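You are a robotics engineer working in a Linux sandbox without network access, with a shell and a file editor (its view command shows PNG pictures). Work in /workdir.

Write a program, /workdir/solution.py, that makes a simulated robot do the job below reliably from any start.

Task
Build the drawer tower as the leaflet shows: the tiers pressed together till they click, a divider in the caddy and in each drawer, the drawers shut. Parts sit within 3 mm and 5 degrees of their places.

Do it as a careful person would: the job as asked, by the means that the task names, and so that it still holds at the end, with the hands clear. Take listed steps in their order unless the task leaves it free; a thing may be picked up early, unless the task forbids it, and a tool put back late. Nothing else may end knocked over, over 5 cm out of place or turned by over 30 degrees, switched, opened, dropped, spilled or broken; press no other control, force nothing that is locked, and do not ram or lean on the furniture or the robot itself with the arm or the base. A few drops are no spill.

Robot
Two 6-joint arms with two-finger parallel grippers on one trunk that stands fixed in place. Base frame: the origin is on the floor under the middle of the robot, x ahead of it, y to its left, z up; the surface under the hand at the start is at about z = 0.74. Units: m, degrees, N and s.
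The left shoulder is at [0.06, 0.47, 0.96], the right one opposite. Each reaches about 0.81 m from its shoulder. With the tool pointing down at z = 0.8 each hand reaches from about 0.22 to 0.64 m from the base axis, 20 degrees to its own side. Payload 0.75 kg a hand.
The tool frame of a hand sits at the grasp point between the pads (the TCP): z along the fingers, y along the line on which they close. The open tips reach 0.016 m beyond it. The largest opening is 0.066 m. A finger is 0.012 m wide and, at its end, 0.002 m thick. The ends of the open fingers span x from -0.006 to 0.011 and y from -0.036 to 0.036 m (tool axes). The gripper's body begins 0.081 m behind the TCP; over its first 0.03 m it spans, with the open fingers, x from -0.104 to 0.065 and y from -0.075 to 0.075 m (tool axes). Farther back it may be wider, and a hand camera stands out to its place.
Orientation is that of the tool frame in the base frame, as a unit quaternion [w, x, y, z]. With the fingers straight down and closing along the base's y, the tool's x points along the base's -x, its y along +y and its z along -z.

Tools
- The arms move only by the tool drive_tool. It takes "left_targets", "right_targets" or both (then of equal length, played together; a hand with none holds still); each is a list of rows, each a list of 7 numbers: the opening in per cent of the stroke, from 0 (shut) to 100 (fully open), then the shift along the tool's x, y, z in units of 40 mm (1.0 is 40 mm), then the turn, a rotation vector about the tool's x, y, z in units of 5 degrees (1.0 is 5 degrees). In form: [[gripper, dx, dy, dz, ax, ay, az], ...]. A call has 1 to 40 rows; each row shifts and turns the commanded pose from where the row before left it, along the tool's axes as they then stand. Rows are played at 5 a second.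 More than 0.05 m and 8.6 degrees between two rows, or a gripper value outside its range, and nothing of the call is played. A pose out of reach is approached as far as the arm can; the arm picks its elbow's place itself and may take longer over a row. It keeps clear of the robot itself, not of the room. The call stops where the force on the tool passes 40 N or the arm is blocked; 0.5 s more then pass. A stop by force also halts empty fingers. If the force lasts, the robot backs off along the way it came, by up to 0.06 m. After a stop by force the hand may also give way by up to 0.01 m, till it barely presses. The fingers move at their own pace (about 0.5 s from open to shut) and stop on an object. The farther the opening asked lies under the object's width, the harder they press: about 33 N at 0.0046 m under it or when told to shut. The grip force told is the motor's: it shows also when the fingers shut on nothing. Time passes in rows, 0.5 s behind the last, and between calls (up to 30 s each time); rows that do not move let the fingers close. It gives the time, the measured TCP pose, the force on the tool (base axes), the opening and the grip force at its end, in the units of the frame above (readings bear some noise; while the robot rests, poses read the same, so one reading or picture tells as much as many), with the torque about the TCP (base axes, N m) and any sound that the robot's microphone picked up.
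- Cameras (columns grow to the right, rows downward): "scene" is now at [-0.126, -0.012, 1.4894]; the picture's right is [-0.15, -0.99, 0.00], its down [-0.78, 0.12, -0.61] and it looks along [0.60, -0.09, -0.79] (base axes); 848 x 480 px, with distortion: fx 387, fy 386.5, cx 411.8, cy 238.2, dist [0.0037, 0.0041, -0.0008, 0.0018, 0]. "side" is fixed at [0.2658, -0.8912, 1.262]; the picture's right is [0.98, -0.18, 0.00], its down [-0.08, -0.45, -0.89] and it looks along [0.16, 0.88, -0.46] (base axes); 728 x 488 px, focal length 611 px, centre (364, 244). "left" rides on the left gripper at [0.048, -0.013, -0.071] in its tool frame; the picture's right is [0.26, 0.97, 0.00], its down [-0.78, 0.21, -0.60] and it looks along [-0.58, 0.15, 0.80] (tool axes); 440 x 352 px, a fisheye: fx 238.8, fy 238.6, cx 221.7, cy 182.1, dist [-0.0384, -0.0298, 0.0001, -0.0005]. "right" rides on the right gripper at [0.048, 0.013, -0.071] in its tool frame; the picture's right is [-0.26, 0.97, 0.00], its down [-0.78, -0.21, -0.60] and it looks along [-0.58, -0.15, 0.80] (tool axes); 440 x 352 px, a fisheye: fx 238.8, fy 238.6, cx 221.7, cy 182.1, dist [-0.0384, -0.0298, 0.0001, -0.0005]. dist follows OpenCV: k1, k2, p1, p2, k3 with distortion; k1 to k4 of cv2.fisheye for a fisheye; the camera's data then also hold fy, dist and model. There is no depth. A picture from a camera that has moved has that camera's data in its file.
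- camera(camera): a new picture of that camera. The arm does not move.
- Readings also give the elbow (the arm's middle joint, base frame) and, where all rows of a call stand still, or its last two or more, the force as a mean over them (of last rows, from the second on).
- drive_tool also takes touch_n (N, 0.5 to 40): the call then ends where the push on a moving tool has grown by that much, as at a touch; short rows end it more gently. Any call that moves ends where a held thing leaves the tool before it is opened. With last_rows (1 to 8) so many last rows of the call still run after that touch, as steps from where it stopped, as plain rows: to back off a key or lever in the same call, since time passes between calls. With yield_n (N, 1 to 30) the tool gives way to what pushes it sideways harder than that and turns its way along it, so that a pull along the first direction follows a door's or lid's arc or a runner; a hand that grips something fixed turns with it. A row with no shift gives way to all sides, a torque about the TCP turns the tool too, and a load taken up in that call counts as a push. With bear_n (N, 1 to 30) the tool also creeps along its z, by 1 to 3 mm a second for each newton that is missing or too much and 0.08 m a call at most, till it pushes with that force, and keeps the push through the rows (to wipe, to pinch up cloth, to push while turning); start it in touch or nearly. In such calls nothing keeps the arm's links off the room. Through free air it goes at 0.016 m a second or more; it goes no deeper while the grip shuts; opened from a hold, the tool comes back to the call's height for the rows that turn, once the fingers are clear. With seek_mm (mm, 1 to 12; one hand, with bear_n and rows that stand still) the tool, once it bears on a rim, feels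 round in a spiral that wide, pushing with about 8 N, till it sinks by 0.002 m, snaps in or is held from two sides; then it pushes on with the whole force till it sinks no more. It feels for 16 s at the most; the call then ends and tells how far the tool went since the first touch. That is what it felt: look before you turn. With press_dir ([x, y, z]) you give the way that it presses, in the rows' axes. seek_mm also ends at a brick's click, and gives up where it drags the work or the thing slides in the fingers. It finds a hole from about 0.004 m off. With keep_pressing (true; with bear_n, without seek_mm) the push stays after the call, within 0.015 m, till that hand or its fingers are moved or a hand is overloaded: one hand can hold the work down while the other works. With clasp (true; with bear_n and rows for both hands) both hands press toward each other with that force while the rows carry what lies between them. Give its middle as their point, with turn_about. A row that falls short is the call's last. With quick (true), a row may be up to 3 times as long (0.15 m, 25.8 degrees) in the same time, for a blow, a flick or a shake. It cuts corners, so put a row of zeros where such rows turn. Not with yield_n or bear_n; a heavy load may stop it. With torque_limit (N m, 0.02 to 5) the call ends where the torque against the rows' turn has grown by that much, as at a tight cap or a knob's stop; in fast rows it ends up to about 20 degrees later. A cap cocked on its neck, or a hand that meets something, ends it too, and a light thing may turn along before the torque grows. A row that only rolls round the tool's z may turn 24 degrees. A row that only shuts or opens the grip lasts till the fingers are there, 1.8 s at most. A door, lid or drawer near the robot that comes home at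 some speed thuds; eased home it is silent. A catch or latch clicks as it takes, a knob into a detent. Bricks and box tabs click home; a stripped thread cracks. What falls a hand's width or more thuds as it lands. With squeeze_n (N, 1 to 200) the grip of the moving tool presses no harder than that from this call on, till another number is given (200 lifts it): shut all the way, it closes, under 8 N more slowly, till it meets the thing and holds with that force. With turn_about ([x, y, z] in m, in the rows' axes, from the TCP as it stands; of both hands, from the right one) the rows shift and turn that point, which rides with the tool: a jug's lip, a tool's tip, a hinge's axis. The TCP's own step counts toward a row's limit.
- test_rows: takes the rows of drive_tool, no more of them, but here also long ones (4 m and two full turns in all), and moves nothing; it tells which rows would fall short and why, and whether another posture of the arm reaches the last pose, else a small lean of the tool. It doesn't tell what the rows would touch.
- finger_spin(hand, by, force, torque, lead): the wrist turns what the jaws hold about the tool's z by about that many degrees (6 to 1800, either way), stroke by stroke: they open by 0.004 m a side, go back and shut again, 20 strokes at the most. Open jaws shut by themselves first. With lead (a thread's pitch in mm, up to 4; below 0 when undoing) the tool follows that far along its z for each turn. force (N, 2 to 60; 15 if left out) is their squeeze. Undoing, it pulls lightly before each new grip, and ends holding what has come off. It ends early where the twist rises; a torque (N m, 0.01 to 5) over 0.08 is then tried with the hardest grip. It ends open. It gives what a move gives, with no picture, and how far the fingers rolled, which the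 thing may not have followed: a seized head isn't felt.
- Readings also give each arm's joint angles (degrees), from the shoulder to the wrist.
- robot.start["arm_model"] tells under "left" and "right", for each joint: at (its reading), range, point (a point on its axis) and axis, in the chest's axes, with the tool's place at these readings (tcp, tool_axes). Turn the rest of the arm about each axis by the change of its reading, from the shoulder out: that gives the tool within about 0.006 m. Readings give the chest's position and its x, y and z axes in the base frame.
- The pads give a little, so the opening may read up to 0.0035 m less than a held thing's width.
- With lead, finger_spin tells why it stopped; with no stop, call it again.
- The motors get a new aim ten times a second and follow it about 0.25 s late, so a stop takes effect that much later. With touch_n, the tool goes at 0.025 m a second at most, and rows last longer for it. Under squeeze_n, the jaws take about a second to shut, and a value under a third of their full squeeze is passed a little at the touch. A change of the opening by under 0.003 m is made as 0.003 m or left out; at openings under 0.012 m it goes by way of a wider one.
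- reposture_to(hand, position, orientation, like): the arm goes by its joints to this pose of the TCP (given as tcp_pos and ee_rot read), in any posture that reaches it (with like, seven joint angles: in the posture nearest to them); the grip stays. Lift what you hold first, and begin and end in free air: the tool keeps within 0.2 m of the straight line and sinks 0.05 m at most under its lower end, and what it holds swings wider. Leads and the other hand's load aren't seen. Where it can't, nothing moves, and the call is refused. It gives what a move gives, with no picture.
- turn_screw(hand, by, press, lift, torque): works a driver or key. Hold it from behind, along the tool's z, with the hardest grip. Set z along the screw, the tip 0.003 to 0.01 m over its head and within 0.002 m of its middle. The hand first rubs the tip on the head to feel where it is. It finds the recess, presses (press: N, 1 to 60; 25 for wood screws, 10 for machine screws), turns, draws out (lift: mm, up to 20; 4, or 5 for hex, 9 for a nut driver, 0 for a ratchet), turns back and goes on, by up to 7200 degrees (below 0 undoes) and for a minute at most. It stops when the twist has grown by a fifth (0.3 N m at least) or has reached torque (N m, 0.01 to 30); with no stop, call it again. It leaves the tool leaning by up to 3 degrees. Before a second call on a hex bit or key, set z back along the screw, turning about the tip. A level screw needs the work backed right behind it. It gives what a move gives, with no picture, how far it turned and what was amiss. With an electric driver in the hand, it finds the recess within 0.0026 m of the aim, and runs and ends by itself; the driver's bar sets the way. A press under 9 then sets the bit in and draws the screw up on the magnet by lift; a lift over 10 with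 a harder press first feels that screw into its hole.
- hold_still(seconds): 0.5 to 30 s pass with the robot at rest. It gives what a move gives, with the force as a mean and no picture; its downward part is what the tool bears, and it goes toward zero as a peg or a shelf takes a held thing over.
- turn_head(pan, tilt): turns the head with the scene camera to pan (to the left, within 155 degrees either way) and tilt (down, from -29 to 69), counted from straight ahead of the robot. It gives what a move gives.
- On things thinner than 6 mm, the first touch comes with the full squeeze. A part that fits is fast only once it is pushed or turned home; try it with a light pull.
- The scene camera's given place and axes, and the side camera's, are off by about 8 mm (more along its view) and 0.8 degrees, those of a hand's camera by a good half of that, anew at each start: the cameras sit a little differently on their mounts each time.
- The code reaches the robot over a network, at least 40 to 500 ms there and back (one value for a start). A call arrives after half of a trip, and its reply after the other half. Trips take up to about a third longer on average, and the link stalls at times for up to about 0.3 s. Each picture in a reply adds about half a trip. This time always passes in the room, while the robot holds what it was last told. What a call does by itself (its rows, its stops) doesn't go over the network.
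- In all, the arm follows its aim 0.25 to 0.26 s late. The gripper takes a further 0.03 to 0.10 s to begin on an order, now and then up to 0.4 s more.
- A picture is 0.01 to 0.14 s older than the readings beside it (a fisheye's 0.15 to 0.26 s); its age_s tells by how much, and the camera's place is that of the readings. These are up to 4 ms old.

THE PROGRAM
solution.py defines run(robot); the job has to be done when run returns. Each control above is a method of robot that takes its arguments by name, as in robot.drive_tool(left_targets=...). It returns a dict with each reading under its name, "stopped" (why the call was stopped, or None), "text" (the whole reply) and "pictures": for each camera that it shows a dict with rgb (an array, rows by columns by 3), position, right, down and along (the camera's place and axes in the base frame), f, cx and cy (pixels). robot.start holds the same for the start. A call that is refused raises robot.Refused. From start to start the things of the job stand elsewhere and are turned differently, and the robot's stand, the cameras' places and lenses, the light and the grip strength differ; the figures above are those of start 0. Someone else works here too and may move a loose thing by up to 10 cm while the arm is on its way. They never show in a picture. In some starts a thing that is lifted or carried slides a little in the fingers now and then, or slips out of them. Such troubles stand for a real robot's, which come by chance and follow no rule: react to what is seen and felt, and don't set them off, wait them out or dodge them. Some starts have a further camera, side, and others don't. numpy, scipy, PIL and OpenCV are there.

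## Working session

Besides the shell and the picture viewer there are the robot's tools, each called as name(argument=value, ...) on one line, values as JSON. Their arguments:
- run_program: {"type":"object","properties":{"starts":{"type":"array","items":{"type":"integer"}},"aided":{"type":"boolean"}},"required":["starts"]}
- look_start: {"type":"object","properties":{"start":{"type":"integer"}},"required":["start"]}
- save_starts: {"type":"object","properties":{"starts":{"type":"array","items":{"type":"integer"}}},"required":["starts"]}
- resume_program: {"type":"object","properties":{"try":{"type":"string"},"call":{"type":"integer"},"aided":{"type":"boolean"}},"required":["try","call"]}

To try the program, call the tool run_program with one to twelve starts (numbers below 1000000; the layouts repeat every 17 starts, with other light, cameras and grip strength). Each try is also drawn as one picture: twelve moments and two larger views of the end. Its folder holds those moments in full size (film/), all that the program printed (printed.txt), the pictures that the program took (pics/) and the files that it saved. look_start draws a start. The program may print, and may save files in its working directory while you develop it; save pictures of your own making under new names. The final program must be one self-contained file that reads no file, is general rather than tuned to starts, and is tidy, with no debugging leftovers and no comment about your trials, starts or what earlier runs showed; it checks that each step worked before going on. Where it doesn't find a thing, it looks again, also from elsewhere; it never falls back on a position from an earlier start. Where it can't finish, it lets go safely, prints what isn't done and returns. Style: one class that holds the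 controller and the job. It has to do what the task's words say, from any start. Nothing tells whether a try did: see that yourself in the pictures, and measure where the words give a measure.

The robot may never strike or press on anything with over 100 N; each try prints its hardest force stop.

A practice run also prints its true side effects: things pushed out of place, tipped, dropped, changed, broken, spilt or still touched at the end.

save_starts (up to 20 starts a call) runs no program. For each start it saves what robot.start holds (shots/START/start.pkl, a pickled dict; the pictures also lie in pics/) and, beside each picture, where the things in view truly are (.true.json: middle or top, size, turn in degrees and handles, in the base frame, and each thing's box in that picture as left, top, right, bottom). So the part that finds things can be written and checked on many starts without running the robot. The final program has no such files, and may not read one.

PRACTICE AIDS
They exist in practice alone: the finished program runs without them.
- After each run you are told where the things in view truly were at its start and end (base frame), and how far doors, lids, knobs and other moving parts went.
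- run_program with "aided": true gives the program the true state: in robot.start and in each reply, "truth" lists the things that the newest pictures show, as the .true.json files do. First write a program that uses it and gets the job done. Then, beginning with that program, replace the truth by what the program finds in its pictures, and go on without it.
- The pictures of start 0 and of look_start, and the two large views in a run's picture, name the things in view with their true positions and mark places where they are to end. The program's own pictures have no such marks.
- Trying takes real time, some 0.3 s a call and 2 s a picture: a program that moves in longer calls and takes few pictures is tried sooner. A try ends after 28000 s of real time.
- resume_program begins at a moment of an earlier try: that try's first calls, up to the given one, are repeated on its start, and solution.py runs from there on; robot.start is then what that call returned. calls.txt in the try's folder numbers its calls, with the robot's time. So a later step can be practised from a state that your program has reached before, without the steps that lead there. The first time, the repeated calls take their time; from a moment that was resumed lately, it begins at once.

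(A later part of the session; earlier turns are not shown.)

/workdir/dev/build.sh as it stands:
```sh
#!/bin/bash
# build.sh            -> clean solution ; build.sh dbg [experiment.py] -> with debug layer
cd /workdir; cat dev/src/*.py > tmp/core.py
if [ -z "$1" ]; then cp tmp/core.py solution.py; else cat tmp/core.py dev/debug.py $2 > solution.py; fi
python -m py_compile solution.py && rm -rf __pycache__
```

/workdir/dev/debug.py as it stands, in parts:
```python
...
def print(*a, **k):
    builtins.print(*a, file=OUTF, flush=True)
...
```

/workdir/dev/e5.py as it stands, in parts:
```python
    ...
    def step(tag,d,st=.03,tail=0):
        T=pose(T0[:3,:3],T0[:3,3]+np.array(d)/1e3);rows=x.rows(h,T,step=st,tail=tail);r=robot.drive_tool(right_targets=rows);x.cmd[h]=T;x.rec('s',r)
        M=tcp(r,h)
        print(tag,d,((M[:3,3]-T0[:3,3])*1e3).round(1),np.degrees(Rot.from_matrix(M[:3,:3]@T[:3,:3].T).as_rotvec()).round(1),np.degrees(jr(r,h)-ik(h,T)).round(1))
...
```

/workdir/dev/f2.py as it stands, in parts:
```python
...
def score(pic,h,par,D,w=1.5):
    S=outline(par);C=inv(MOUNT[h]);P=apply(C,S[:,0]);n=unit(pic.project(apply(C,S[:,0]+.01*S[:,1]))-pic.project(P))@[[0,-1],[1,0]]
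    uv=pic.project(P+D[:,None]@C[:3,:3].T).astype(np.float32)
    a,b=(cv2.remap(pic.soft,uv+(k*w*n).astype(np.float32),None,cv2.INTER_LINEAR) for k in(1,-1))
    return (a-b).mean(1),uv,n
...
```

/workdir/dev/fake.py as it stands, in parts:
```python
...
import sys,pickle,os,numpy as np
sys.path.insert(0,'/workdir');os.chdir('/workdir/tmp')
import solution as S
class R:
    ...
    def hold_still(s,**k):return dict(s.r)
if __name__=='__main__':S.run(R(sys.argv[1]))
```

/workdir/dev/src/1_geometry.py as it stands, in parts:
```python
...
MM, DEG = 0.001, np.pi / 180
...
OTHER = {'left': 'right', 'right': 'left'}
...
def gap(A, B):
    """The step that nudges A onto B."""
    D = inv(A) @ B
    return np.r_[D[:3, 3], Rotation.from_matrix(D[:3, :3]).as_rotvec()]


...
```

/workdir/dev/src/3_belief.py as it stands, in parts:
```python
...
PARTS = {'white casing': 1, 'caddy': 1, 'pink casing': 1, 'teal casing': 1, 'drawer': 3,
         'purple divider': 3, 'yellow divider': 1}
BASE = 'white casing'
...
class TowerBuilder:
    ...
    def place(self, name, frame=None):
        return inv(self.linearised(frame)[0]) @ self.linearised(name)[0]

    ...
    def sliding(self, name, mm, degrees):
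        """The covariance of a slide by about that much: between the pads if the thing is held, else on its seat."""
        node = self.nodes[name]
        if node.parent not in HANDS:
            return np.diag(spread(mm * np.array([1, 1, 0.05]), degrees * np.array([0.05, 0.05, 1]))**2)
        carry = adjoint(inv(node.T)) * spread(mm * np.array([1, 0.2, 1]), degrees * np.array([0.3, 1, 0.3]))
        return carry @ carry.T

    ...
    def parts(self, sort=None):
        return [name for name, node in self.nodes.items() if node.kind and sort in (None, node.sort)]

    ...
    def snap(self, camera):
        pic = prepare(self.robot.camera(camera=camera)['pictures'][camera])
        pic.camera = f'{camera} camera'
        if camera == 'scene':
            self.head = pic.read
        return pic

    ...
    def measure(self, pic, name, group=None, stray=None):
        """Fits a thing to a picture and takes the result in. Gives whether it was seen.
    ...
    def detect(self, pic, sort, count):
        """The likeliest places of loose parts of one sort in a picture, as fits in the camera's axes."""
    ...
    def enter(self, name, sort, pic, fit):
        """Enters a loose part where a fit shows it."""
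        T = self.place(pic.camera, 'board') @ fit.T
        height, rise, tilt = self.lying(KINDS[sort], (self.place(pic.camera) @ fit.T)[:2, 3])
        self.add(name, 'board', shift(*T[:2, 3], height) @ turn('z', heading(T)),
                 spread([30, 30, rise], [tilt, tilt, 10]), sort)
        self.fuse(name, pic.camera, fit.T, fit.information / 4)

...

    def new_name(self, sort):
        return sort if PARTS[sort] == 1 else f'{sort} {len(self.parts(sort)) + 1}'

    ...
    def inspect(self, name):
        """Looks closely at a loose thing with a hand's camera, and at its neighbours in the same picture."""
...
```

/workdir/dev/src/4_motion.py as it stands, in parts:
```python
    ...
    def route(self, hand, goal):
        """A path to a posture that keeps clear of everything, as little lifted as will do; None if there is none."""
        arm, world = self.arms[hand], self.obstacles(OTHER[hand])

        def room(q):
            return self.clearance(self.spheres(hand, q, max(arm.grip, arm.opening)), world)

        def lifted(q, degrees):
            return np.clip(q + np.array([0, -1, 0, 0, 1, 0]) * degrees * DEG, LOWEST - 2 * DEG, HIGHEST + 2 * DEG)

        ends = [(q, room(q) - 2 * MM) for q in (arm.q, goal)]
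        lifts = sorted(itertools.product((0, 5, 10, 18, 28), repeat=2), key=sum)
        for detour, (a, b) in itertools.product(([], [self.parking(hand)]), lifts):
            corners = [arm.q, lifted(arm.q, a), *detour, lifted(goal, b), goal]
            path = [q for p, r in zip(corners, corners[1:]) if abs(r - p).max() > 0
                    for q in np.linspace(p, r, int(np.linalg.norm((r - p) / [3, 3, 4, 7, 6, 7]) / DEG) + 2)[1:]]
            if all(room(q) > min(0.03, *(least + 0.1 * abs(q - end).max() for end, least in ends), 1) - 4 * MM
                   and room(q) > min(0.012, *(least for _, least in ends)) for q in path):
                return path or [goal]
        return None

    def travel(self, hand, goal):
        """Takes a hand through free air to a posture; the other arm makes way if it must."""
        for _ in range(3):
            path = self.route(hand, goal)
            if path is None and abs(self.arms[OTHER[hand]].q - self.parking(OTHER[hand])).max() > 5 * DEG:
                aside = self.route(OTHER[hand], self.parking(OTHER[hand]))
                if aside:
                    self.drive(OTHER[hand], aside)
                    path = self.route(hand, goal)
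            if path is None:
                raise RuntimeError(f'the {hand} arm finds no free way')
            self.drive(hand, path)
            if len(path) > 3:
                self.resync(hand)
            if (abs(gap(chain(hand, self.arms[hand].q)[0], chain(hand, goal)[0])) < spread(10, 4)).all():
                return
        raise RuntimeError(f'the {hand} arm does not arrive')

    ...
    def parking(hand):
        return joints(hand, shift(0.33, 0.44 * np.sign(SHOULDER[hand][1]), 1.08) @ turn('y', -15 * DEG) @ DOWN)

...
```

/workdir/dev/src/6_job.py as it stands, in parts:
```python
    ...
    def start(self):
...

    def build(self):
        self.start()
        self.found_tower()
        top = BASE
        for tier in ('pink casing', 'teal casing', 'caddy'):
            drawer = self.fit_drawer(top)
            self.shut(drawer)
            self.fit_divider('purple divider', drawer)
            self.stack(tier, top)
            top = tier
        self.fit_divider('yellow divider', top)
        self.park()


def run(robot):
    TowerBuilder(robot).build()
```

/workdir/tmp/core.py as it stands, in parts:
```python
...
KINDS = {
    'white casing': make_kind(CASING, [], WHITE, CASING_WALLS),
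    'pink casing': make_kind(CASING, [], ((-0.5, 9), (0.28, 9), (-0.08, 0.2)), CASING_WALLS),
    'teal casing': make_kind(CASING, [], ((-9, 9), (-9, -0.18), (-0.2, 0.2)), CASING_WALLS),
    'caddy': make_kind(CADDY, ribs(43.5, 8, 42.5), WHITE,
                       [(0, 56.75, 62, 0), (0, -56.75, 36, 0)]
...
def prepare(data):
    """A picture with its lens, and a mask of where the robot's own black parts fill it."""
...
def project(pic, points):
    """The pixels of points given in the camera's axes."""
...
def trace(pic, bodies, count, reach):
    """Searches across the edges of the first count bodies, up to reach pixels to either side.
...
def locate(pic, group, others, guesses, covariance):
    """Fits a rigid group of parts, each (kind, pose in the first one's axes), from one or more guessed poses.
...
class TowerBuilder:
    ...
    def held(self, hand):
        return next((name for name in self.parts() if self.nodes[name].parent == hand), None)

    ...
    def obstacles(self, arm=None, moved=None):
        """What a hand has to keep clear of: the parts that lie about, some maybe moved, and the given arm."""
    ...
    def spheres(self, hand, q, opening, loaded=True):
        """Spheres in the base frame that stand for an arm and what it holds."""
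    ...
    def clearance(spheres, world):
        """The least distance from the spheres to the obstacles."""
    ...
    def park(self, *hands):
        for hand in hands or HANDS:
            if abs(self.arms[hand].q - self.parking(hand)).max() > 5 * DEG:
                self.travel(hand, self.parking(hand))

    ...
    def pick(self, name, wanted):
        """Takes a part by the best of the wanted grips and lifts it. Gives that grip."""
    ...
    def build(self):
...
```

View /workdir/start0/pics/000_scene.png

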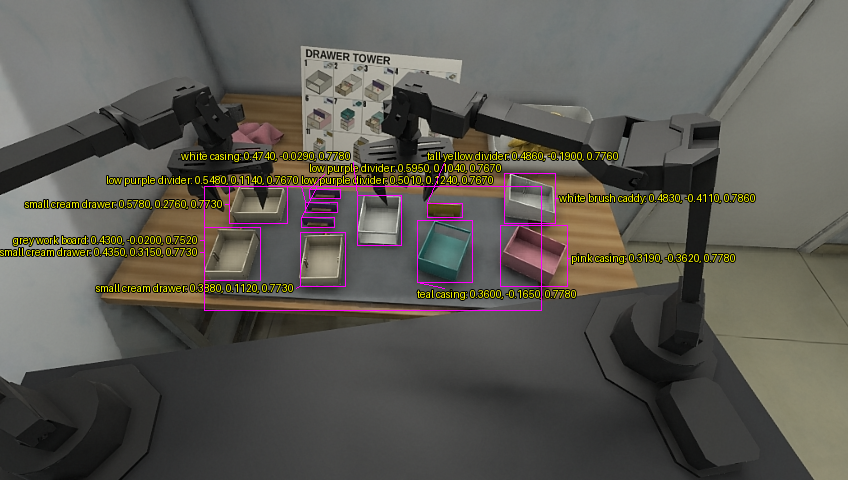

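```bash
cd /workdir; cat > tmp/dbgroute.py <<'EOF'
import sys;sys.path.insert(0,'/workdir/dev')
a=sys.argv[1:];sys.argv=sys.argv[:1]
exec(open('/workdir/dev/plan.py').read())
class D(Sim):
    def route(s,hand,goal):
        p=super().route(hand,goal)
        if p is None:
            arm=s.arms[hand];w=s.obstacles(OTHER[hand]);w0=s.obstacles(None)
            print('NO ROUTE',hand,s.held(hand),arm.q/DEG,goal/DEG,'other',s.arms[OTHER[hand]].q/DEG)
            for W in (w,w0):print(np.array([s.clearance(s.spheres(hand,q,max(arm.grip,arm.opening)),W) for q in np.linspace(arm.q,goal,20)])*1e3)
        return p
for i in map(int,a):
    b=D(R(i));b.i=i;b.notes=[]
    try:b.build()
    except RuntimeError as x:print(x,b.notes)
EOF
python tmp/dbgroute.py 0 2 3
```

```text
NO ROUTE right None [ 63.97  49.16  53.76   0.    77.08 -16.04] [ 77.58  32.07  86.31 -43.39  49.18  21.61] other [-46.23  44.45  63.1    0.    72.45  50.77]
[-11.54  -8.33  -4.88  -1.18   2.8    7.07   9.01  10.47  12.87  16.09  20.01  24.49  29.43  34.75  38.85  40.69  42.53  44.41  46.38  47.88]
[41.8  41.   39.7  38.66 37.91 37.47 37.37 37.52 38.01 38.85 40.04 41.59 43.49 45.74 48.33 51.26 52.39 50.79 49.27 47.88]
NO ROUTE left drawer 1 [-46.23  44.45  63.1    0.    72.45  50.77] [ -7.82 -26.3  112.98   2.06  78.46  -7.97] other [ 63.97  49.16  53.76   0.    77.08 -16.04]
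[-11.54  -4.78   3.1    8.67   4.06   2.14   9.96  22.15  32.    45.01  57.92  70.    70.    70.    70.    70.    70.    70.    70.    70.  ]
[14.06 34.1  56.4  70.   70.   70.   70.   70.   70.   70.   70.   70.   70.   70.   70.   70.   70.   70.   70.   70.  ]
the right arm finds no free way ['whi:r0', 'SITE 0.35 0.00 170;', 'dra:l0']
NO ROUTE right white casing [  43.13   49.55   51.91   -0.18   78.88 -122.83] [ 60.53  50.66  54.66  -0.18  75.01 -19.44] other [ -7.82 -25.97 112.83   2.06  78.58  -7.97]
[54.95 53.64 52.32 51.   49.68 48.36 47.05 45.73 44.42 43.1  41.79 40.48 37.21 25.47 17.43 17.59 19.25 21.31 23.81 26.44]
[54.95 53.64 52.32 51.   49.68 48.36 47.05 45.73 44.42 43.1  41.79 40.48 37.21 25.47 17.43 17.59 19.25 21.31 23.81 26.44]
the right arm finds no free way ['dra:r20', 'whi:r0']
NO ROUTE right teal casing [61.5  40.72 67.85  0.   71.43 80.5 ] [34.48 37.75 78.52 -0.   63.73  4.48] other [ -7.82 -25.97 112.83   2.06  78.58  -7.97]
[35.5  29.   22.88 17.13 11.76  6.76  2.13  0.    0.    1.05  0.    0.    3.55 12.55 21.78 27.99 19.25 19.29 21.62 18.33]
[35.5  29.   22.88 17.13 11.76  6.76  2.13  0.    0.    1.05  0.    0.    3.55 12.55 21.78 27.99 19.25 19.29 21.62 18.33]
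the right arm finds no free way ['tea:r0']
```

```bash
cd /workdir; python - <<'EOF'
import re
p='dev/src/4_motion.py';s=open(p).read()
a=s.index("        ends = [(q, room(q) - 2 * MM)");b=s.index("    def travel")
s=s[:a]+'''        ends, best = [(q, room(q) - 3 * MM) for q in (arm.q, goal)], (-20 * MM, None)
        lifts = sorted(itertools.product((0, 5, 10, 18, 28), repeat=2), key=sum)
        for detour, (a, b) in itertools.product(([], [self.parking(hand)]), lifts):
            corners = [arm.q, lifted(arm.q, a), *detour, lifted(goal, b), goal]
            path = [q for p, r in zip(corners, corners[1:]) if abs(r - p).max() > 0
                    for q in np.linspace(p, r, int(np.linalg.norm((r - p) / [3, 3, 4, 7, 6, 7]) / DEG) + 2)[1:]]
            spare = np.inf
            for q in path:
                wanted = min(0.03, *(least + 0.06 * np.linalg.norm(q - end) for end, least in ends))
                spare = min(spare, (room(q) - wanted) * (1 if wanted > 25 * MM else 3))
                if spare < best[0]:
                    break
            if spare > 0:
                return path or [goal]
            if spare > best[0] + 2 * MM:
                best = spare, path
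        return best[1]

'''+s[b:]
open(p,'w').write(s)
EOF
dev/build.sh dbg; python tmp/dbgroute.py 0 2 3
```

```text
NO ROUTE left purple divider 3 [-23.87  60.48  39.51 -30.17  68.58 -91.44] [-69.67  27.42  79.19  29.4   60.76 108.49] other [  44.78   46.06   37.29   24.97   99.6  -137.6 ]
[ 42.    42.2   43.67  46.56  49.15  48.3   48.53  32.26  11.55  -6.6  -39.18 -40.04 -42.73 -29.12 -15.85  -8.67  -8.34  -5.64   8.13  19.91]
[42.   42.2  43.67 46.56 49.15 48.3  48.53 45.32 40.13 29.93 20.45 11.75  6.62  2.96  0.    0.64  0.03  0.    8.13 19.91]
```

run_program(starts=[1], aided=true)

```text
start 1: the program ran to its end; ended at 64 s after 26 calls; force stops 0; side effects: none; picture: runs/008_start1/film.png
truly, at the start (base frame, m): small cream drawer middle [0.367, 0.158, 0.773], turned 152.0 degrees; low purple divider middle [0.518, 0.12, 0.767], turned -100.0 degrees; small cream drawer middle [0.428, 0.347, 0.773], turned 65.0 degrees; low purple divider middle [0.565, 0.111, 0.767], turned -100.0 degrees; small cream drawer middle [0.593, 0.277, 0.773], turned 61.0 degrees; low purple divider middle [0.612, 0.103, 0.767], turned -100.0 degrees; tall yellow divider middle [0.512, -0.194, 0.776], turned -100.0 degrees; pink casing middle [0.318, -0.393, 0.776], turned -155.0 degrees; teal casing middle [0.338, -0.044, 0.778], turned -107.0 degrees; white brush caddy middle [0.513, -0.393, 0.786], turned 35.0 degrees; grey work board middle [0.451, -0.026, 0.752], turned -100.0 degrees; white casing middle [0.495, -0.034, 0.778], turned -100.0 degrees
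truly, at the end (base frame, m): small cream drawer middle [0.367, 0.158, 0.773], turned 152.0 degrees; low purple divider middle [0.518, 0.12, 0.767], turned -100.0 degrees; small cream drawer middle [0.428, 0.347, 0.773], turned 65.0 degrees; low purple divider middle [0.565, 0.111, 0.767], turned -100.0 degrees; small cream drawer middle [0.593, 0.277, 0.773], turned 61.0 degrees; low purple divider middle [0.612, 0.103, 0.767], turned -100.0 degrees; tall yellow divider middle [0.512, -0.194, 0.776], turned -100.0 degrees; pink casing middle [0.318, -0.393, 0.776], turned -155.0 degrees; teal casing middle [0.349, -0.097, 0.778], turned -107.0 degrees; white brush caddy middle [0.513, -0.393, 0.786], turned 35.0 degrees; grey work board middle [0.451, -0.026, 0.752], turned -100.0 degrees; white casing middle [0.495, -0.034, 0.778], turned -100.0 degrees; drawer tower leaflet middle [0.846, -0.028, 0.873], turned -109.0 degrees; towel middle [0.87, 0.357, 0.766], its own corners [[0.859, 0.265, 0.743], [0.93, 0.341, 0.743], [0.942, 0.458, 0.743], [0.804, 0.29, 0.773]], 20% lying open
^^^^^
  File "solution.py", line 1448, in method
    return getattr(TowerBuilder, name)(s, *a, **k)
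           ~~~~~~~~~~~~~~~~~~~~~~~~~~~^^^^^^^^^^^^
  File "solution.py", line 1048, in pick
    raise RuntimeError(f'the {name} is not where it was')
RuntimeError: the teal casing is not where it was
```

```bash
cd /workdir; cut -c1-200 runs/008_start1/dbg.txt | head -70; cat runs/008_start1/calls.txt | cut -c1-150; ls runs/008_start1 runs/008_start1/pics
```

```text
- c4 inspect ['pink casing']
  c6 p5 f22 right pink casing: ok 0.80/110 step [  6.4  26.6   1.1   0.7  -8.3 178.7] sd [20.9 16.1  9.9  2.3  3.1  3. ] TRUE err [  6.1 -18.6  -1.6] yaw -0.1 tilt 6.9/10
- c6 inspect ['caddy']
  c8 p6 f23 right caddy: ok 0.88/104 step [-6.8 -0.6  0.2 -2.6  2.3 -0.4] sd [5.1 6.7 7.5 1.3 1.8 1.3] TRUE err [  4.  -10.5  -1.2] yaw -0.8 tilt 1.3/0
  c8 p6 f24 right holder of yellow divider: NO 0.51/18 step [0. 0. 0. 0. 0. 0.] sd [4.4 5.9 4.1 0.9 0.8 5.1] TRUE err [ 5.  -7.7  0.2] yaw 2.5 tilt 0.0/0
- c8 inspect ['drawer 3']
  c10 p7 f25 left  drawer 3: ok 0.81/106 step [-4.1  5.2  7.  -1.2 -0.7 -1. ] sd [12.6 19.1 11.3  3.1  2.5  3.1] TRUE err [-0.2  1.9 -1.8] yaw -0.4 tilt 1.4/0
- c10 inspect ['drawer 2']
  c12 p8 f26 left  drawer 2: ok 0.79/92 step [ 1.9 -0.4 -3.1 -1.  -1.  -0.3] sd [5.1 4.9 6.4 1.2 1.1 1.5] TRUE err [-5.2  2.2  0. ] yaw 0.4 tilt 0.1/0
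  c12 p8 f27 left  holder of purple divider 2: ok 0.56/25 step [ 1.4  5.2 -0.3  0.  -0.1  1.5] sd [4.4 5.4 1.8 0.4 0.5 5.1] TRUE err [-2.2  1.7  0.5] yaw 0.6 tilt 0.0/0
- c12 inspect ['holder of yellow divider']
  c14 p9 f28 right holder of yellow divider: ok 0.60/49 step [-3.7 -0.7  1.5  1.4  1.  -3.4] sd [5.3 6.3 5.  0.9 0.9 5.1] TRUE err [ 5.  -0.7  0.3] yaw 0.3 tilt 0.1/0
- c14 inspect ['drawer 1']
  c16 p10 f29 left  drawer 1: ok 0.81/97 step [-1.7 -3.7 -1.8 -0.4  0.2 -0.3] sd [4.3 3.5 3.6 0.6 0.7 1.2] TRUE err [-1.3 -2.5 -0.1] yaw 0.8 tilt 0.1/0
- c16 inspect ['holder of purple divider 1']
  c18 p11 f30 left  holder of purple divider 2: ok 0.55/48 step [-3.4  1.4 -3.2 -0.5  0.  -0.4] sd [3.6 4.1 4.2 0.7 0.6 0.7] TRUE err [-0.   3.1  0.7] yaw 0.5 tilt 0.1/0
  c18 p11 f31 left  holder of purple divider 1: ok 0.65/42 step [ 0.9  6.7  1.4  0.3 -0.1  2.5] sd [4.4 4.5 1.4 0.4 0.5 5.1] TRUE err [1.  5.1 0.6] yaw 0.9 tilt 0.1/0
  c18 p11 f32 left  holder of purple divider 3: ok 0.68/34 step [ 1.8  2.8  1.3  0.2 -0.2  2.8] sd [4.4 4.4 1.1 0.4 0.5 5.1] TRUE err [1.8 4.4 0.5] yaw 0.4 tilt 0.1/0
- c18 inspect ['teal casing']
  c20 p12 f33 right teal casing: ok 0.73/112 step [-5.4  9.2 -2.8  0.6  0.3 -0. ] sd [4.4 4.1 3.6 0.6 0.8 1.2] TRUE err [ 1.1  1.2 -0.2] yaw 1.6 tilt 0.1/0
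  c20 p12 f34 right white casing: ok 0.80/59 step [ -0.5   0.8   1.3  -0.2  -1.  178.5] sd [2.1 1.4 1.1 0.4 0.3 1.2] TRUE err [3.4 2.8 0.1] yaw -179.6 tilt 0.2/0
- c20 inspect ['white casing']
  c22 p13 f35 right white casing: ok 0.79/131 step [ -0.8   0.4  -1.1   0.3   1.  179.4] sd [3.5 3.3 4.3 0.5 0.6 0.6] TRUE err [ 2.3  2.5 -0.1] yaw 0.1 tilt 0.4/0
== found_tower []: call 22 t 58.4 {'left': [1.4, 0.2, -0.3, -1.6, 1.6, -0.1], 'right': [0.5, -0.2, 0.5, -0.5, -1.7, -1.5]}
- c22 relocate ['teal casing']
- c22 pick ['teal casing']
  c24 p14 f36 right teal casing: ok 0.79/110 step [-1.3  2.7 -2.   0.4  0.2 -0.4] sd [2.7 2.5 2.8 0.5 0.5 0.5] TRUE err [-0.7  0.8 -0.3] yaw 1.2 tilt 0.1/0
  c26 p15 f37 right teal casing: NO 0.31/138 0.31/131 step [0. 0. 0. 0. 0. 0.] sd [1.6 1.5 1.8 0.3 0.4 0.3] TRUE err [-11.7  53.8  -0.3] yaw 1.2 tilt 0.1/0
Traceback (most recent call last):
  File "solution.py", line 1455, in run
    try: experiment(b)
         ~~~~~~~~~~^^^
  File "solution.py", line 1459, in experiment
    def experiment(b): b.build()
                       ~~~~~~~^^
  File "solution.py", line 1374, in build
    self.found_tower()
    ~~~~~~~~~~~~~~~~^^
  File "solution.py", line 1448, in method
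    return getattr(TowerBuilder, name)(s, *a, **k)
           ~~~~~~~~~~~~~~~~~~~~~~~~~~~^^^^^^^^^^^^
  File "solution.py", line 1239, in found_tower
    self.clear_site(site)
    ~~~~~~~~~~~~~~~^^^^^^
  File "solution.py", line 1235, in clear_site
    self.relocate(name, self.grips_for(name, uses), site)
    ~~~~~~~~~~~~~^^^^^^^^^^^^^^^^^^^^^^^^^^^^^^^^^^^^^^^^
  File "solution.py", line 1448, in method
    return getattr(TowerBuilder, name)(s, *a, **k)
           ~~~~~~~~~~~~~~~~~~~~~~~~~~~^^^^^^^^^^^^
  File "solution.py", line 1124, in relocate
    self.pick(name, both)
    ~~~~~~~~~^^^^^^^^^^^^
  File "solution.py", line 1448, in method
    return getattr(TowerBuilder, name)(s, *a, **k)
           ~~~~~~~~~~~~~~~~~~~~~~~~~~~^^^^^^^^^^^^
  File "solution.py", line 1048, in pick
    raise RuntimeError(f'the {name} is not where it was')
RuntimeError: the teal casing is not where it was

== end: call 26 t 63.8 {'left': [1.4, 0.2, -0.3, -1.6, 1.6, -0.1], 'right': [0.5, -0.3, 0.5, -0.2, -1.2, -1.9]}
cpu 13.406139334 pics 16
1 4.3 s drive_tool
2 10.7 s drive_tool
3 12.1 s turn_head
4 12.4 s camera
5 23.6 s drive_tool
6 23.9 s camera
7 29.1 s drive_tool
8 29.4 s camera
9 33.2 s drive_tool
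10 33.5 s camera
11 38.1 s drive_tool
12 38.4 s camera
13 41.6 s drive_tool
14 41.9 s camera
15 46.1 s drive_tool
16 46.4 s camera
17 50.9 s drive_tool
18 51.2 s camera
19 54.3 s drive_tool
20 54.6 s camera
21 58.4 s drive_tool
22 58.7 s camera
23 62.0 s drive_tool
24 62.3 s camera
25 63.8 s drive_tool
26 64.1 s camera
runs/008_start1:
calls.txt
dbg.txt
film
film.png
log.pkl
pics
printed.txt
solution.py
state_22.pkl
state_26.pkl

runs/008_start1/pics:
000_left.json
000_left.png
000_right.json
000_right.png
000_scene.json
000_scene.png
000_side.json
000_side.png
005_scene.json
005_scene.png
008_right.json
008_right.png
011_right.json
011_right.png
013_left.json
013_left.png
016_left.json
016_left.png
018_right.json
018_right.png
021_left.json
021_left.png
023_left.json
023_left.png
026_right.json
026_right.png
029_right.json
029_right.png
031_right.json
031_right.png
034_right.json
034_right.png
```

View /workdir/runs/008_start1/film.png

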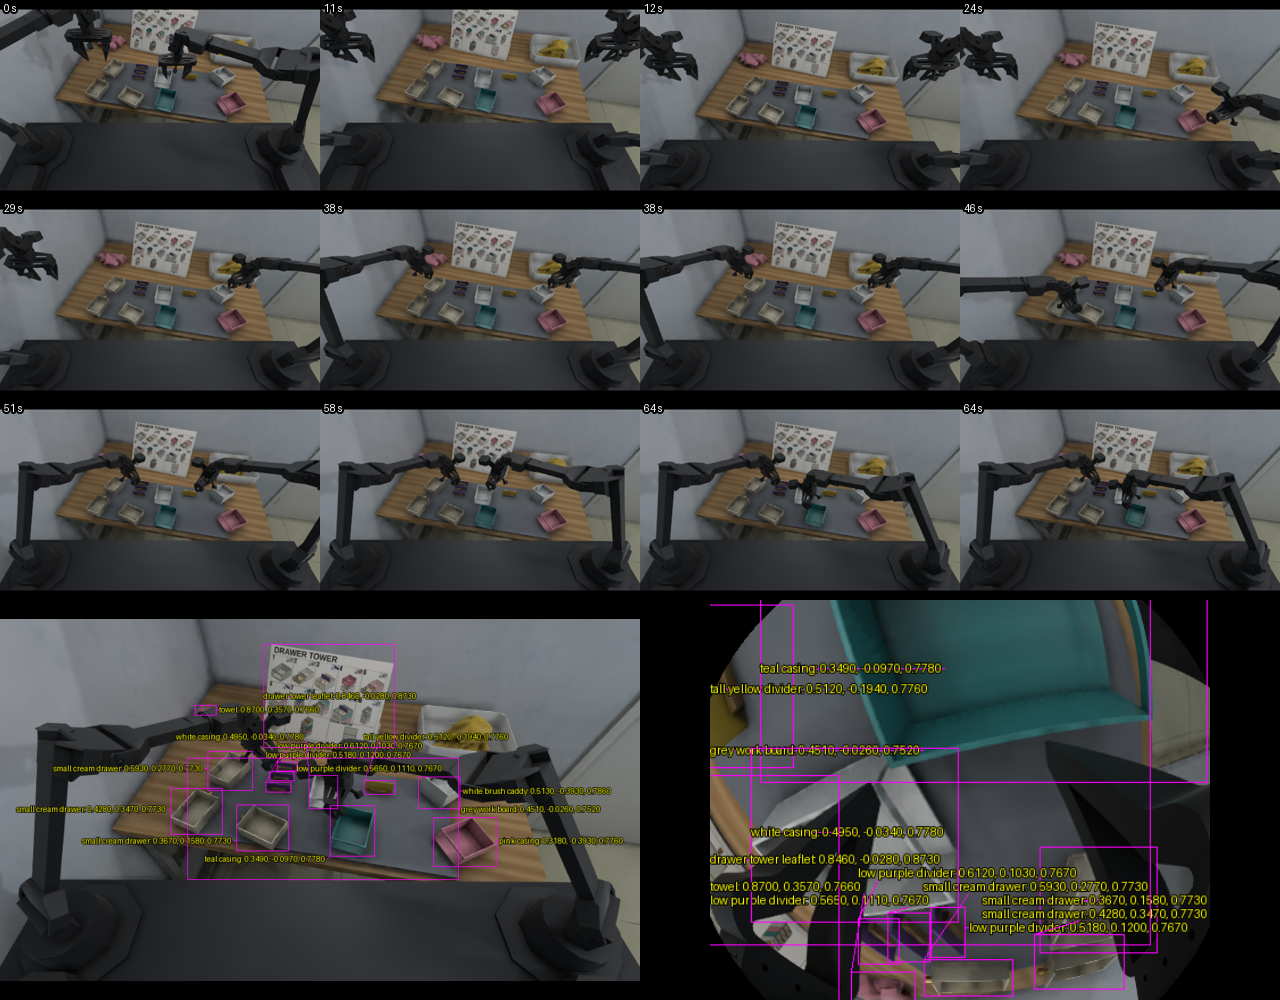

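```bash
cd /workdir; python - <<'EOF'
p='dev/src/3_belief.py';s=open(p).read()
s=s.replace('''    def new_name(self, sort):''','''    def review(self):
        """Looks over the board again, and finds anew whatever is no longer where it was."""
        self.park()
        pic = self.snap('scene')
        boxes = [name for name in self.parts() if self.nodes[name].parent == 'board' and self.nodes[name].sort != 'holder']
        lost = [name for name in boxes if not self.measure(pic, name, stray=self.sliding(name, 5, 4))]
        for name in lost:
            sort = self.nodes[name].sort
            others = [self.place(other, pic.camera) for other in boxes if other not in lost or not self.nodes[other].sure
                      if other != name]
            for fit in self.detect(pic, sort, PARTS[sort]):
                if fit.score > 0.45 and all(np.linalg.norm(gap(T, fit.T)[:2]) > 0.075 for T in others):
                    self.enter(name, sort, pic, fit)
                    break
        for name in lost:
            self.nodes[name].sure = False
            self.inspect(name)

    def new_name(self, sort):''')
open(p,'w').write(s)
p='dev/src/6_job.py';s=open(p).read()
a=s.index("    def build(self):");b=s.index("def run(robot)")
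s=s[:a]+'''    def attempt(self, step, *arguments):
        for _ in range(2):
            try:
                return step(*arguments)
            except RuntimeError as trouble:
                print(trouble)
                if 'where it was' not in str(trouble):
                    raise
                self.review()
        return step(*arguments)

    def build(self):
        self.start()
        self.attempt(self.found_tower)
        top = BASE
        for tier in ('pink casing', 'teal casing', 'caddy'):
            drawer = self.attempt(self.fit_drawer, top)
            self.attempt(self.shut, drawer)
            self.attempt(self.fit_divider, 'purple divider', drawer)
            self.attempt(self.stack, tier, top)
            top = tier
        self.attempt(self.fit_divider, 'yellow divider', top)
        self.park()


'''+s[b:]
open(p,'w').write(s)
EOF
dev/build.sh dbg
```

```text
(no output)
```

run_program(starts=[1], aided=true)

```text
start 1: the program ran to its end; ended at 224 s after 103 calls; force stops 0; side effects: none; picture: runs/009_start1/film.png
truly, at the start (base frame, m): small cream drawer middle [0.367, 0.158, 0.773], turned 152.0 degrees; low purple divider middle [0.518, 0.12, 0.767], turned -100.0 degrees; small cream drawer middle [0.428, 0.347, 0.773], turned 65.0 degrees; low purple divider middle [0.565, 0.111, 0.767], turned -100.0 degrees; small cream drawer middle [0.593, 0.277, 0.773], turned 61.0 degrees; low purple divider middle [0.612, 0.103, 0.767], turned -100.0 degrees; tall yellow divider middle [0.512, -0.194, 0.776], turned -100.0 degrees; pink casing middle [0.318, -0.393, 0.776], turned -155.0 degrees; teal casing middle [0.338, -0.044, 0.778], turned -107.0 degrees; white brush caddy middle [0.513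, -0.393, 0.786], turned 35.0 degrees; grey work board middle [0.451, -0.026, 0.752], turned -100.0 degrees; white casing middle [0.495, -0.034, 0.778], turned -100.0 degrees
truly, at the end (base frame, m): small cream drawer middle [0.377, 0.007, 0.781], turned 180.0 degrees; low purple divider middle [0.518, 0.12, 0.767], turned -100.0 degrees; small cream drawer middle [0.428, 0.347, 0.773], turned 65.0 degrees; low purple divider middle [0.565, 0.111, 0.767], turned -100.0 degrees; small cream drawer middle [0.593, 0.277, 0.773], turned 61.0 degrees; low purple divider middle [0.612, 0.103, 0.767], turned -100.0 degrees; tall yellow divider middle [0.512, -0.194, 0.776], turned -100.0 degrees; pink casing middle [0.318, -0.393, 0.776], turned -155.0 degrees; teal casing middle [0.34, -0.14, 0.779], turned -91.0 degrees; white brush caddy middle [0.513, -0.393, 0.786], turned 35.0 degrees; grey work board middle [0.451, -0.026, 0.752], turned -100.0 degrees; white casing middle [0.376, -0.006, 0.778], turned 180.0 degrees; drawer tower leaflet middle [0.846, -0.028, 0.873], turned -109.0 degrees; towel middle [0.87, 0.357, 0.766], its own corners [[0.859, 0.265, 0.743], [0.93, 0.341, 0.743], [0.942, 0.458, 0.743], [0.804, 0.29, 0.773]], 20% lying open

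  File "solution.py", line 1477, in method
    return getattr(TowerBuilder, name)(s, *a, **k)
           ~~~~~~~~~~~~~~~~~~~~~~~~~~~^^^^^^^^^^^^
  File "solution.py", line 1066, in pick
    raise RuntimeError(f'the {name} is not where it was')
RuntimeError: the purple divider 2 is not where it was
```

```bash
cd /workdir; sed -n '22,200p' runs/009_start1/dbg.txt | grep -v '^  File\|^    ' | cut -c1-190
```

```text
- c20 inspect ['white casing']
  c22 p13 f35 right white casing: ok 0.79/132 step [ -1.3  -0.4  -1.    0.3   1.4 179.2] sd [3.4 3.3 4.2 0.5 0.6 0.6] TRUE err [ 2.3  2.1 -0.1] yaw 0.2 tilt 0.4/0
== found_tower []: call 22 t 58.7 {'left': [1.3, 0.3, -0.3, -1.5, 1.6, -0.5], 'right': [0.3, -0.3, 0.4, -0.1, -1.5, -1.9]}
- c22 relocate ['teal casing']
- c22 pick ['teal casing']
  c24 p14 f36 right teal casing: ok 0.80/108 step [-1.   2.3 -0.8  0.1  0.1 -0.4] sd [2.7 2.5 2.8 0.5 0.5 0.5] TRUE err [-0.1  0.8 -0.2] yaw 1.4 tilt 0.1/0
  c26 p15 f37 right teal casing: ok 0.82/134 step [ 0.1 -0.1  0.1 -0.1  0.  -0.1] sd [1.5 1.4 1.7 0.3 0.4 0.3] TRUE err [-0.1  0.7 -0.1] yaw 1.3 tilt 0.1/0
- c31 put ['teal casing']
- c34 release ['teal casing', 'board']
  c38 p16 f38 right teal casing: ok 0.84/121 step [ 0.2  0.8 -0.4  0.2 -0.  -0.2] sd [3.6 2.5 2.7 0.6 0.6 1.8] TRUE err [ 1.3 -0.8 -1.1] yaw 0.9 tilt 0.1/0
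- c38 pick ['white casing']
  c40 p17 f39 right white casing: ok 0.86/137 step [-1.4  0.2  0.   0.1  0.1  0.1] sd [3.7 3.8 4.2 0.8 0.8 0.6] TRUE err [2.2 2.3 0. ] yaw 0.3 tilt 0.4/0
  c42 p18 f40 right white casing: ok 0.84/182 step [-0.  -0.1  0.6 -0.1  0.1 -0.1] sd [1.7 1.7 2.4 0.4 0.4 0.3] TRUE err [2.2 2.3 0.1] yaw 0.3 tilt 0.4/0
- c47 put ['white casing']
- c51 release ['white casing', 'board']
  c55 p19 f41 right white casing: ok 0.88/138 step [-0.4 -0.4  0.3 -0.2  0.2 -0.2] sd [2.5 3.6 3.3 0.6 0.5 1.8] TRUE err [ 1.4  0.1 -1. ] yaw 1.0 tilt 0.1/0
== fit_drawer ['white casing']: call 55 t 113.8 {'left': [1.3, 0.2, -0.3, -1.5, 1.6, -0.5], 'right': [0.3, -0.2, 0.3, -0.3, -1.0, -1.9]}
- c55 pick ['drawer 1']
  c57 p20 f42 left  drawer 1: ok 0.84/72 step [ 0.1  0.6 -0.7  0.1 -0.   0.1] sd [3.5 2.7 2.8 0.6 0.6 0.6] TRUE err [-1.3  1.6 -0.6] yaw 0.8 tilt 0.1/0
  c59 p21 f43 left  drawer 1: ok 0.64/99 step [-0.2 -1.  -0.2  0.6 -0.   0. ] sd [1.8 1.3 1.6 0.4 0.4 0.3] TRUE err [-1.7  2.1 -0.6] yaw 0.9 tilt 0.0/0
  c66 p22 f44 right white casing: ok 0.88/93 step [-1.2 -0.1 -1.1 -0.   0.3 -0.2] sd [4.  3.4 3.8 0.5 0.6 0.7] TRUE err [ 0.4  0.8 -1. ] yaw 0.9 tilt 0.1/0
  c68 p23 f45 right white casing: ok 0.87/87 step [ 0.1  0.  -0.3 -0.   0.1 -0. ] sd [0.7 0.6 0.8 0.2 0.3 0.2] TRUE err [ 0.1  0.9 -1.1] yaw 0.8 tilt 0.1/0
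  c68 p23 f46 right drawer 1: ok 0.73/56 step [-0.5  2.   0.4  0.   0.1 -0.1] sd [4.7 3.2 4.  1.  2.7 1.2] TRUE err [-1.3  0.7 -0.3] yaw 0.9 tilt 0.8/1
- c68 align ['drawer 1', 'white casing']
  c75 p24 f47 right white casing: ok 0.90/90 step [-0.  -0.1  0.  -0.1  0.  -0. ] sd [0.2 0.3 0.3 0.1 0.2 0.1] TRUE err [-0.2  1.5 -1.1] yaw 0.9 tilt 0.2/0
  c75 p24 f48 right drawer 1: ok 0.71/56 step [ 0.2  0.1  0.2  0.1 -0.  -0.2] sd [1.9 1.9 2.1 0.4 0.7 0.4] TRUE err [-1.1  0.7 -1. ] yaw 0.5 tilt 0.3/0
  c78 p25 f49 right white casing: ok 0.89/90 step [-0.  -0.1 -0.  -0.   0.  -0. ] sd [0.1 0.2 0.2 0.1 0.2 0.1] TRUE err [-0.3  1.5 -1.1] yaw 0.9 tilt 0.2/0
  c78 p25 f50 right drawer 1: ok 0.66/51 step [-0.2  0.6  0.1 -0.   0.  -0.1] sd [0.9 1.1 1.1 0.3 0.5 0.3] TRUE err [-1.1  0.9 -0.6] yaw 0.8 tilt 0.1/1
  c80 p26 f51 right white casing: ok 0.86/73 step [-0.1  0.4 -0.1  0.1  0.  -0.1] sd [1.5 1.5 0.2 0.1 0.2 1. ] TRUE err [-0.2  1.3 -0. ] yaw 0.7 tilt 0.2/0
  c80 p26 f52 right drawer 1: ok 0.58/52 0.61/58 step [-0.1 -0.4  0.6  0.2  0.1 -0.1] sd [1.5 1.3 1.7 0.4 1.1 0.4] TRUE err [-1.   1.6 -0.7] yaw 0.8 tilt 0.2/1
  c82 p27 f54 right white casing: ok 0.88/69 step [-0.  -0.3  0.  -0.   0.  -0. ] sd [1.5 1.5 0.2 0.1 0.2 1. ] TRUE err [-0.2  1.5 -0. ] yaw 0.7 tilt 0.2/0
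  c82 p27 f55 right drawer 1: ok 0.60/60 0.58/61 step [ 0.4  1.8  0.8  0.4 -0.  -0.3] sd [2.1 1.8 2.4 0.5 1.2 0.5] TRUE err [-0.6 -0.2 -0.6] yaw 0.5 tilt 0.3/0
  c84 p28 f57 right white casing: ok 0.88/57 step [-0.  0. -0. -0.  0.  0.] sd [1.5 1.5 0.2 0.1 0.2 1. ] TRUE err [-0.2  1.6 -0.1] yaw 0.8 tilt 0.2/0
  c84 p28 f58 right drawer 1: ok 0.58/75 0.54/60 step [ 0.  -0.8  0.1  0.2 -0.4  0.3] sd [2.1 1.9 2.6 0.5 1.2 0.5] TRUE err [ 0.1  1.3 -2.2] yaw 0.8 tilt 0.2/0
- c84 release ['drawer 1', 'white casing']
== shut ['drawer 1']: call 86 t 158.3 {'left': [0.9, 0.2, -0.5, -0.8, 2.0, -1.1], 'right': [0.5, -0.3, 0.0, -0.3, -0.7, -1.5]}
== fit_divider ['purple divider', 'drawer 1']: call 92 t 173.2 {'left': [0.9, 0.2, -0.5, -0.8, 2.1, -1.1], 'right': [0.5, -0.3, 0.0, -0.3, -0.7, -1.5]}
- c92 pick ['purple divider 2']
  c94 p29 f60 left  holder of purple divider 2: NO 0.44/56 0.45/57 step [0. 0. 0. 0. 0. 0.] sd [3.4 3.6 3.9 0.7 0.7 0.6] TRUE err [0.7 5.2 0.1] yaw 1.0 tilt 0.2/0
the purple divider 2 is not where it was
  c97 p30 f62 scene white casing: ok 0.63/54 step [ 0.1  2.2  1.  -0.  -0.1  0.4] sd [2.4 2.  1.7 0.3 0.3 1.6] 
  c97 p30 f63 scene teal casing: ok 0.71/46 step [ 0.2 -1.2  0.7  0.1 -0.1  0.1] sd [1.9 2.2 1.7 0.3 0.3 0.5] TRUE err [-0.2  0.  -0.9] yaw 0.9 tilt 0.1/0
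  c97 p30 f64 scene caddy: ok 0.76/51 step [ 0.1  0.7  0.4  0.4 -0.2  0.1] sd [1.  1.9 2.  0.4 0.4 0.5] TRUE err [1.9 2.1 0.1] yaw 0.1 tilt 0.2/0
  c97 p30 f65 scene pink casing: ok 0.73/54 step [-0.1 -1.1  0.9  0.3  0.4  0.3] sd [0.7 1.9 1.9 0.5 0.4 0.4] TRUE err [ 3.2  0.6 -0.6] yaw 1.0 tilt 9.2/10
  c97 p30 f66 scene drawer 2: ok 0.67/54 step [ 0.5  0.  -0.2  0.2  0.1 -0.2] sd [1.5 1.2 2.  0.5 0.6 0.5] TRUE err [-4.6  6.7 -0.7] yaw 0.7 tilt 0.2/0
  c97 p30 f67 scene drawer 3: ok 0.64/47 step [ 0.3  0.1 -0.1  0.1 -0.  -0.1] sd [1.2 1.2 1.5 0.3 0.3 0.4] TRUE err [-2.8  7.4 -0.2] yaw 1.1 tilt 0.0/0
== fit_divider ['purple divider', 'drawer 1']: call 97 t 194.5 {'left': [0.8, 0.3, -0.7, -0.8, 2.1, -1.2], 'right': [0.4, -0.3, 0.3, -0.4, -1.1, -1.7]}
- c97 pick ['purple divider 2']
  c99 p31 f68 left  holder of purple divider 2: NO 0.39/59 0.39/54 step [0. 0. 0. 0. 0. 0.] sd [3.3 3.5 3.9 0.7 0.7 0.6] TRUE err [0.5 4.6 0.2] yaw 1.0 tilt 0.2/0
the purple divider 2 is not where it was
  c101 p32 f70 scene white casing: ok 0.64/55 step [ 0.3  0.1  0.5 -0.  -0.1  0. ] sd [1.  0.4 1.3 0.2 0.3 0.5] 
  c101 p32 f71 scene teal casing: ok 0.70/46 step [-0.1 -0.2  0.3  0.  -0.   0. ] sd [0.5 0.9 1.3 0.2 0.2 0.3] TRUE err [ 0.4 -0.3 -0.7] yaw 1.0 tilt 0.1/0
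  c101 p32 f72 scene caddy: ok 0.76/51 step [-0.   0.4  0.3  0.2 -0.1  0.1] sd [0.7 1.5 1.5 0.3 0.3 0.3] TRUE err [2.  2.7 0.8] yaw 0.3 tilt 0.5/0
  c101 p32 f73 scene pink casing: ok 0.71/54 step [-0.  -0.4  0.4  0.1  0.3  0.2] sd [0.4 1.5 1.5 0.3 0.3 0.3] TRUE err [ 3.8  0.9 -0.1] yaw 1.2 tilt 9.4/10
  c101 p32 f74 scene drawer 2: ok 0.68/54 step [ 0.2 -0.1 -0.2  0.1  0.  -0.1] sd [1.3 0.9 1.7 0.4 0.4 0.4] TRUE err [-4.5  6.3 -0.8] yaw 0.7 tilt 0.2/0
  c101 p32 f75 scene drawer 3: ok 0.63/47 step [ 0.1 -0.  -0.1  0.1  0.  -0.1] sd [1.  0.9 1.3 0.3 0.2 0.3] TRUE err [-3.   7.3 -0.2] yaw 1.1 tilt 0.0/0
== fit_divider ['purple divider', 'drawer 1']: call 101 t 213.3 {'left': [0.8, 0.3, -0.7, -0.8, 2.2, -1.3], 'right': [0.4, -0.3, 0.4, -0.4, -1.2, -1.8]}
- c101 pick ['purple divider 2']
  c103 p33 f76 left  holder of purple divider 2: NO 0.40/54 0.43/54 step [0. 0. 0. 0. 0. 0.] sd [3.3 3.5 3.9 0.7 0.7 0.6] TRUE err [0.4 4.3 0.3] yaw 1.0 tilt 0.2/0
Traceback (most recent call last):
RuntimeError: the purple divider 2 is not where it was

== end: call 103 t 223.9 {'left': [0.8, 0.3, -0.7, -0.8, 2.2, -1.3], 'right': [0.4, -0.3, 0.4, -0.4, -1.2, -1.8]}
cpu 24.519488604 pics 34
```

View /workdir/runs/009_start1/film.png

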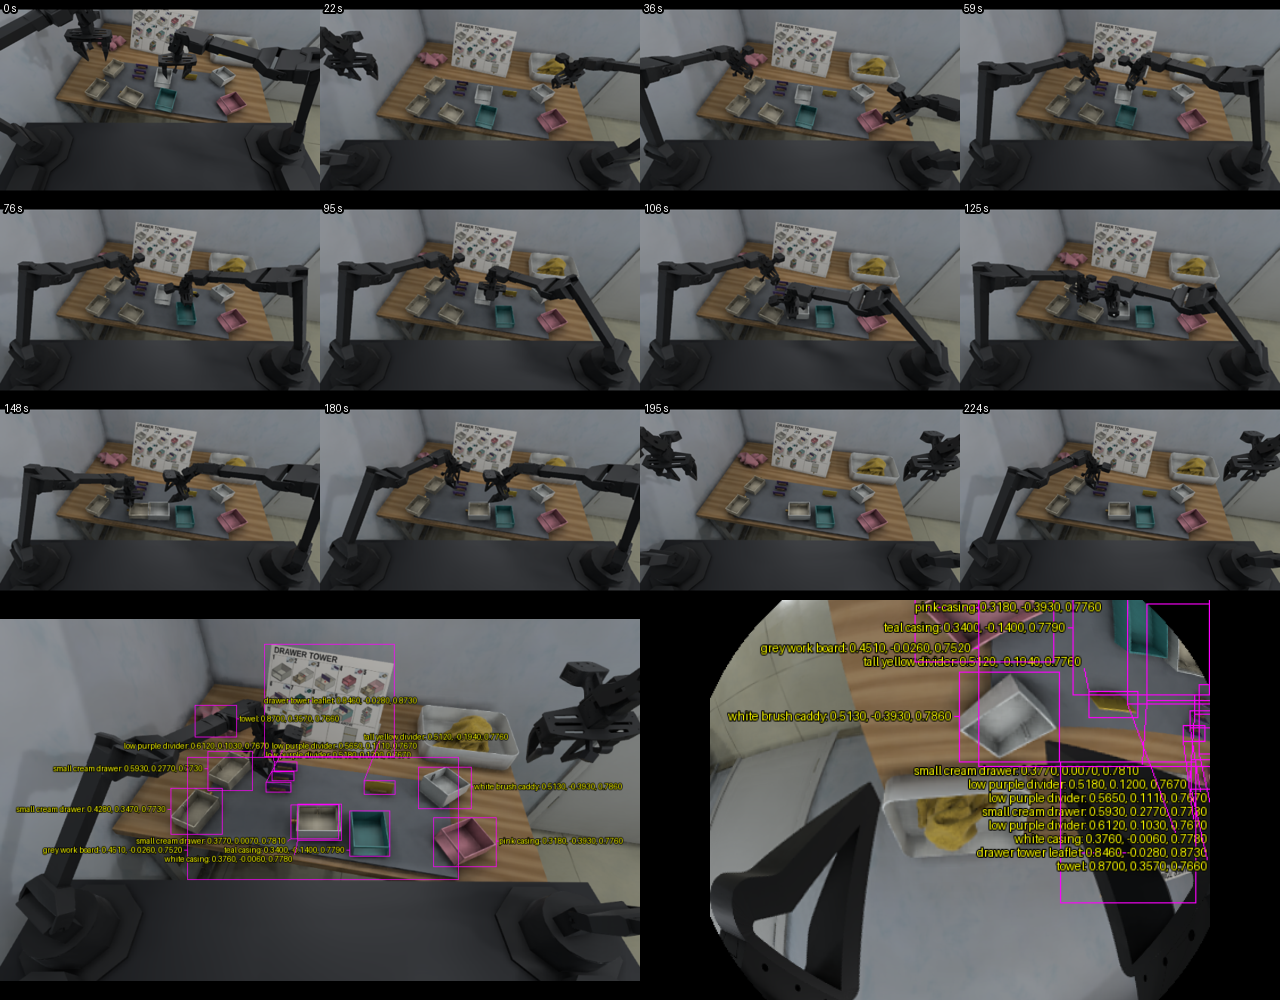

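```bash
cd /workdir; cat > dev/ov.py <<'EOF'
"""ov.py RUN f1 f2 ... [-z zoom] [-r refit with current code] [-raw] -> tmp/ov.png: fits overlaid, cropped."""
import sys,pickle,glob,numpy as np,cv2
sys.path.insert(0,'/workdir/tmp')
from core import *
def load(run):return pickle.load(open(glob.glob(f'/workdir/runs/{run}*/log.pkl')[0],'rb'))
def kinds(l):return [(KINDS[k],T) for k,T in l]
def refit(L,i):
    f=L['fits'][i];return locate(prepare(L['pics'][f['pic']][0]),kinds(f['group']),kinds(f['others']),f['guesses'],f['cov'])
def tile(L,i,size=420,re=False,raw=False,pad=25):
    f=L['fits'][i];pic=prepare(L['pics'][f['pic']][0]);T=f['T'] if f['T'] is not None else f['guesses'][0];sc=f['score']
    if re:
        r=refit(L,i);T,sc=(r.T,r.score) if r else (T,0)
    bodies=[(k.fine,T@l) for k,l in kinds(f['group'])]+[(k.fine,l) for k,l in kinds(f['others'])]
    fo=trace(pic,bodies,len(f['group']),3)
    uv=fo.uv if fo else project(pic,T[None,:3,3])
    lo,hi=uv.min(0)-pad,uv.max(0)+pad;c=(lo+hi)/2;z=size/(hi-lo).max()
    M=np.array([[z,0,size/2-z*c[0]],[0,z,size/2-z*c[1]]])
    img=np.clip(pic.rgb*(150/pic.level),0,255).astype(np.uint8)
    im=cv2.warpAffine(img[...,::-1].copy(),M,(size,size),flags=cv2.INTER_CUBIC)
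    if fo and not raw:
        for p,s in zip(uv,fo.score[:,6]):
            cv2.circle(im,tuple(np.rint((M@[*p,1])*8).astype(int)),9,(0,255,0) if s>.45 else (0,0,255),-1,cv2.LINE_AA,3)
    cv2.putText(im,f"f{i} p{f['pic']} {f['tag'][-16:]} {sc or 0:.2f}",(3,14),0,.45,(0,255,255),1,cv2.LINE_AA)
    return im
def sheet(ts,cols=3,name='ov'):
    ts=ts+[np.zeros_like(ts[0])]*(-len(ts)%min(cols,len(ts)))
    cv2.imwrite(f'/workdir/tmp/{name}.png',np.vstack([np.hstack(ts[i:i+cols]) for i in range(0,len(ts),cols)]))
if __name__=='__main__':
    a=sys.argv[1:];L=load(a[0]);ts=[]
    for x in a[1:]:
        if x[0]=='-':continue
        if x[0]=='p':
            pic=prepare(L['pics'][int(x[1:])][0]);im=np.clip(pic.rgb*(150/pic.level),0,255).astype(np.uint8)[...,::-1]
            z=420/im.shape[1];ts.append(cv2.warpAffine(im.copy(),np.array([[z,0,0],[0,z,30.]]),(420,420)));cv2.putText(ts[-1],x,(3,14),0,.45,(0,255,255),1)
        else:ts.append(tile(L,int(x.rstrip('r')),re='-r' in a,raw=x[-1]=='r'))
    sheet(ts)
EOF
python dev/ov.py 009 60 60r 68 31 52 58
```

```text
(no output)
```

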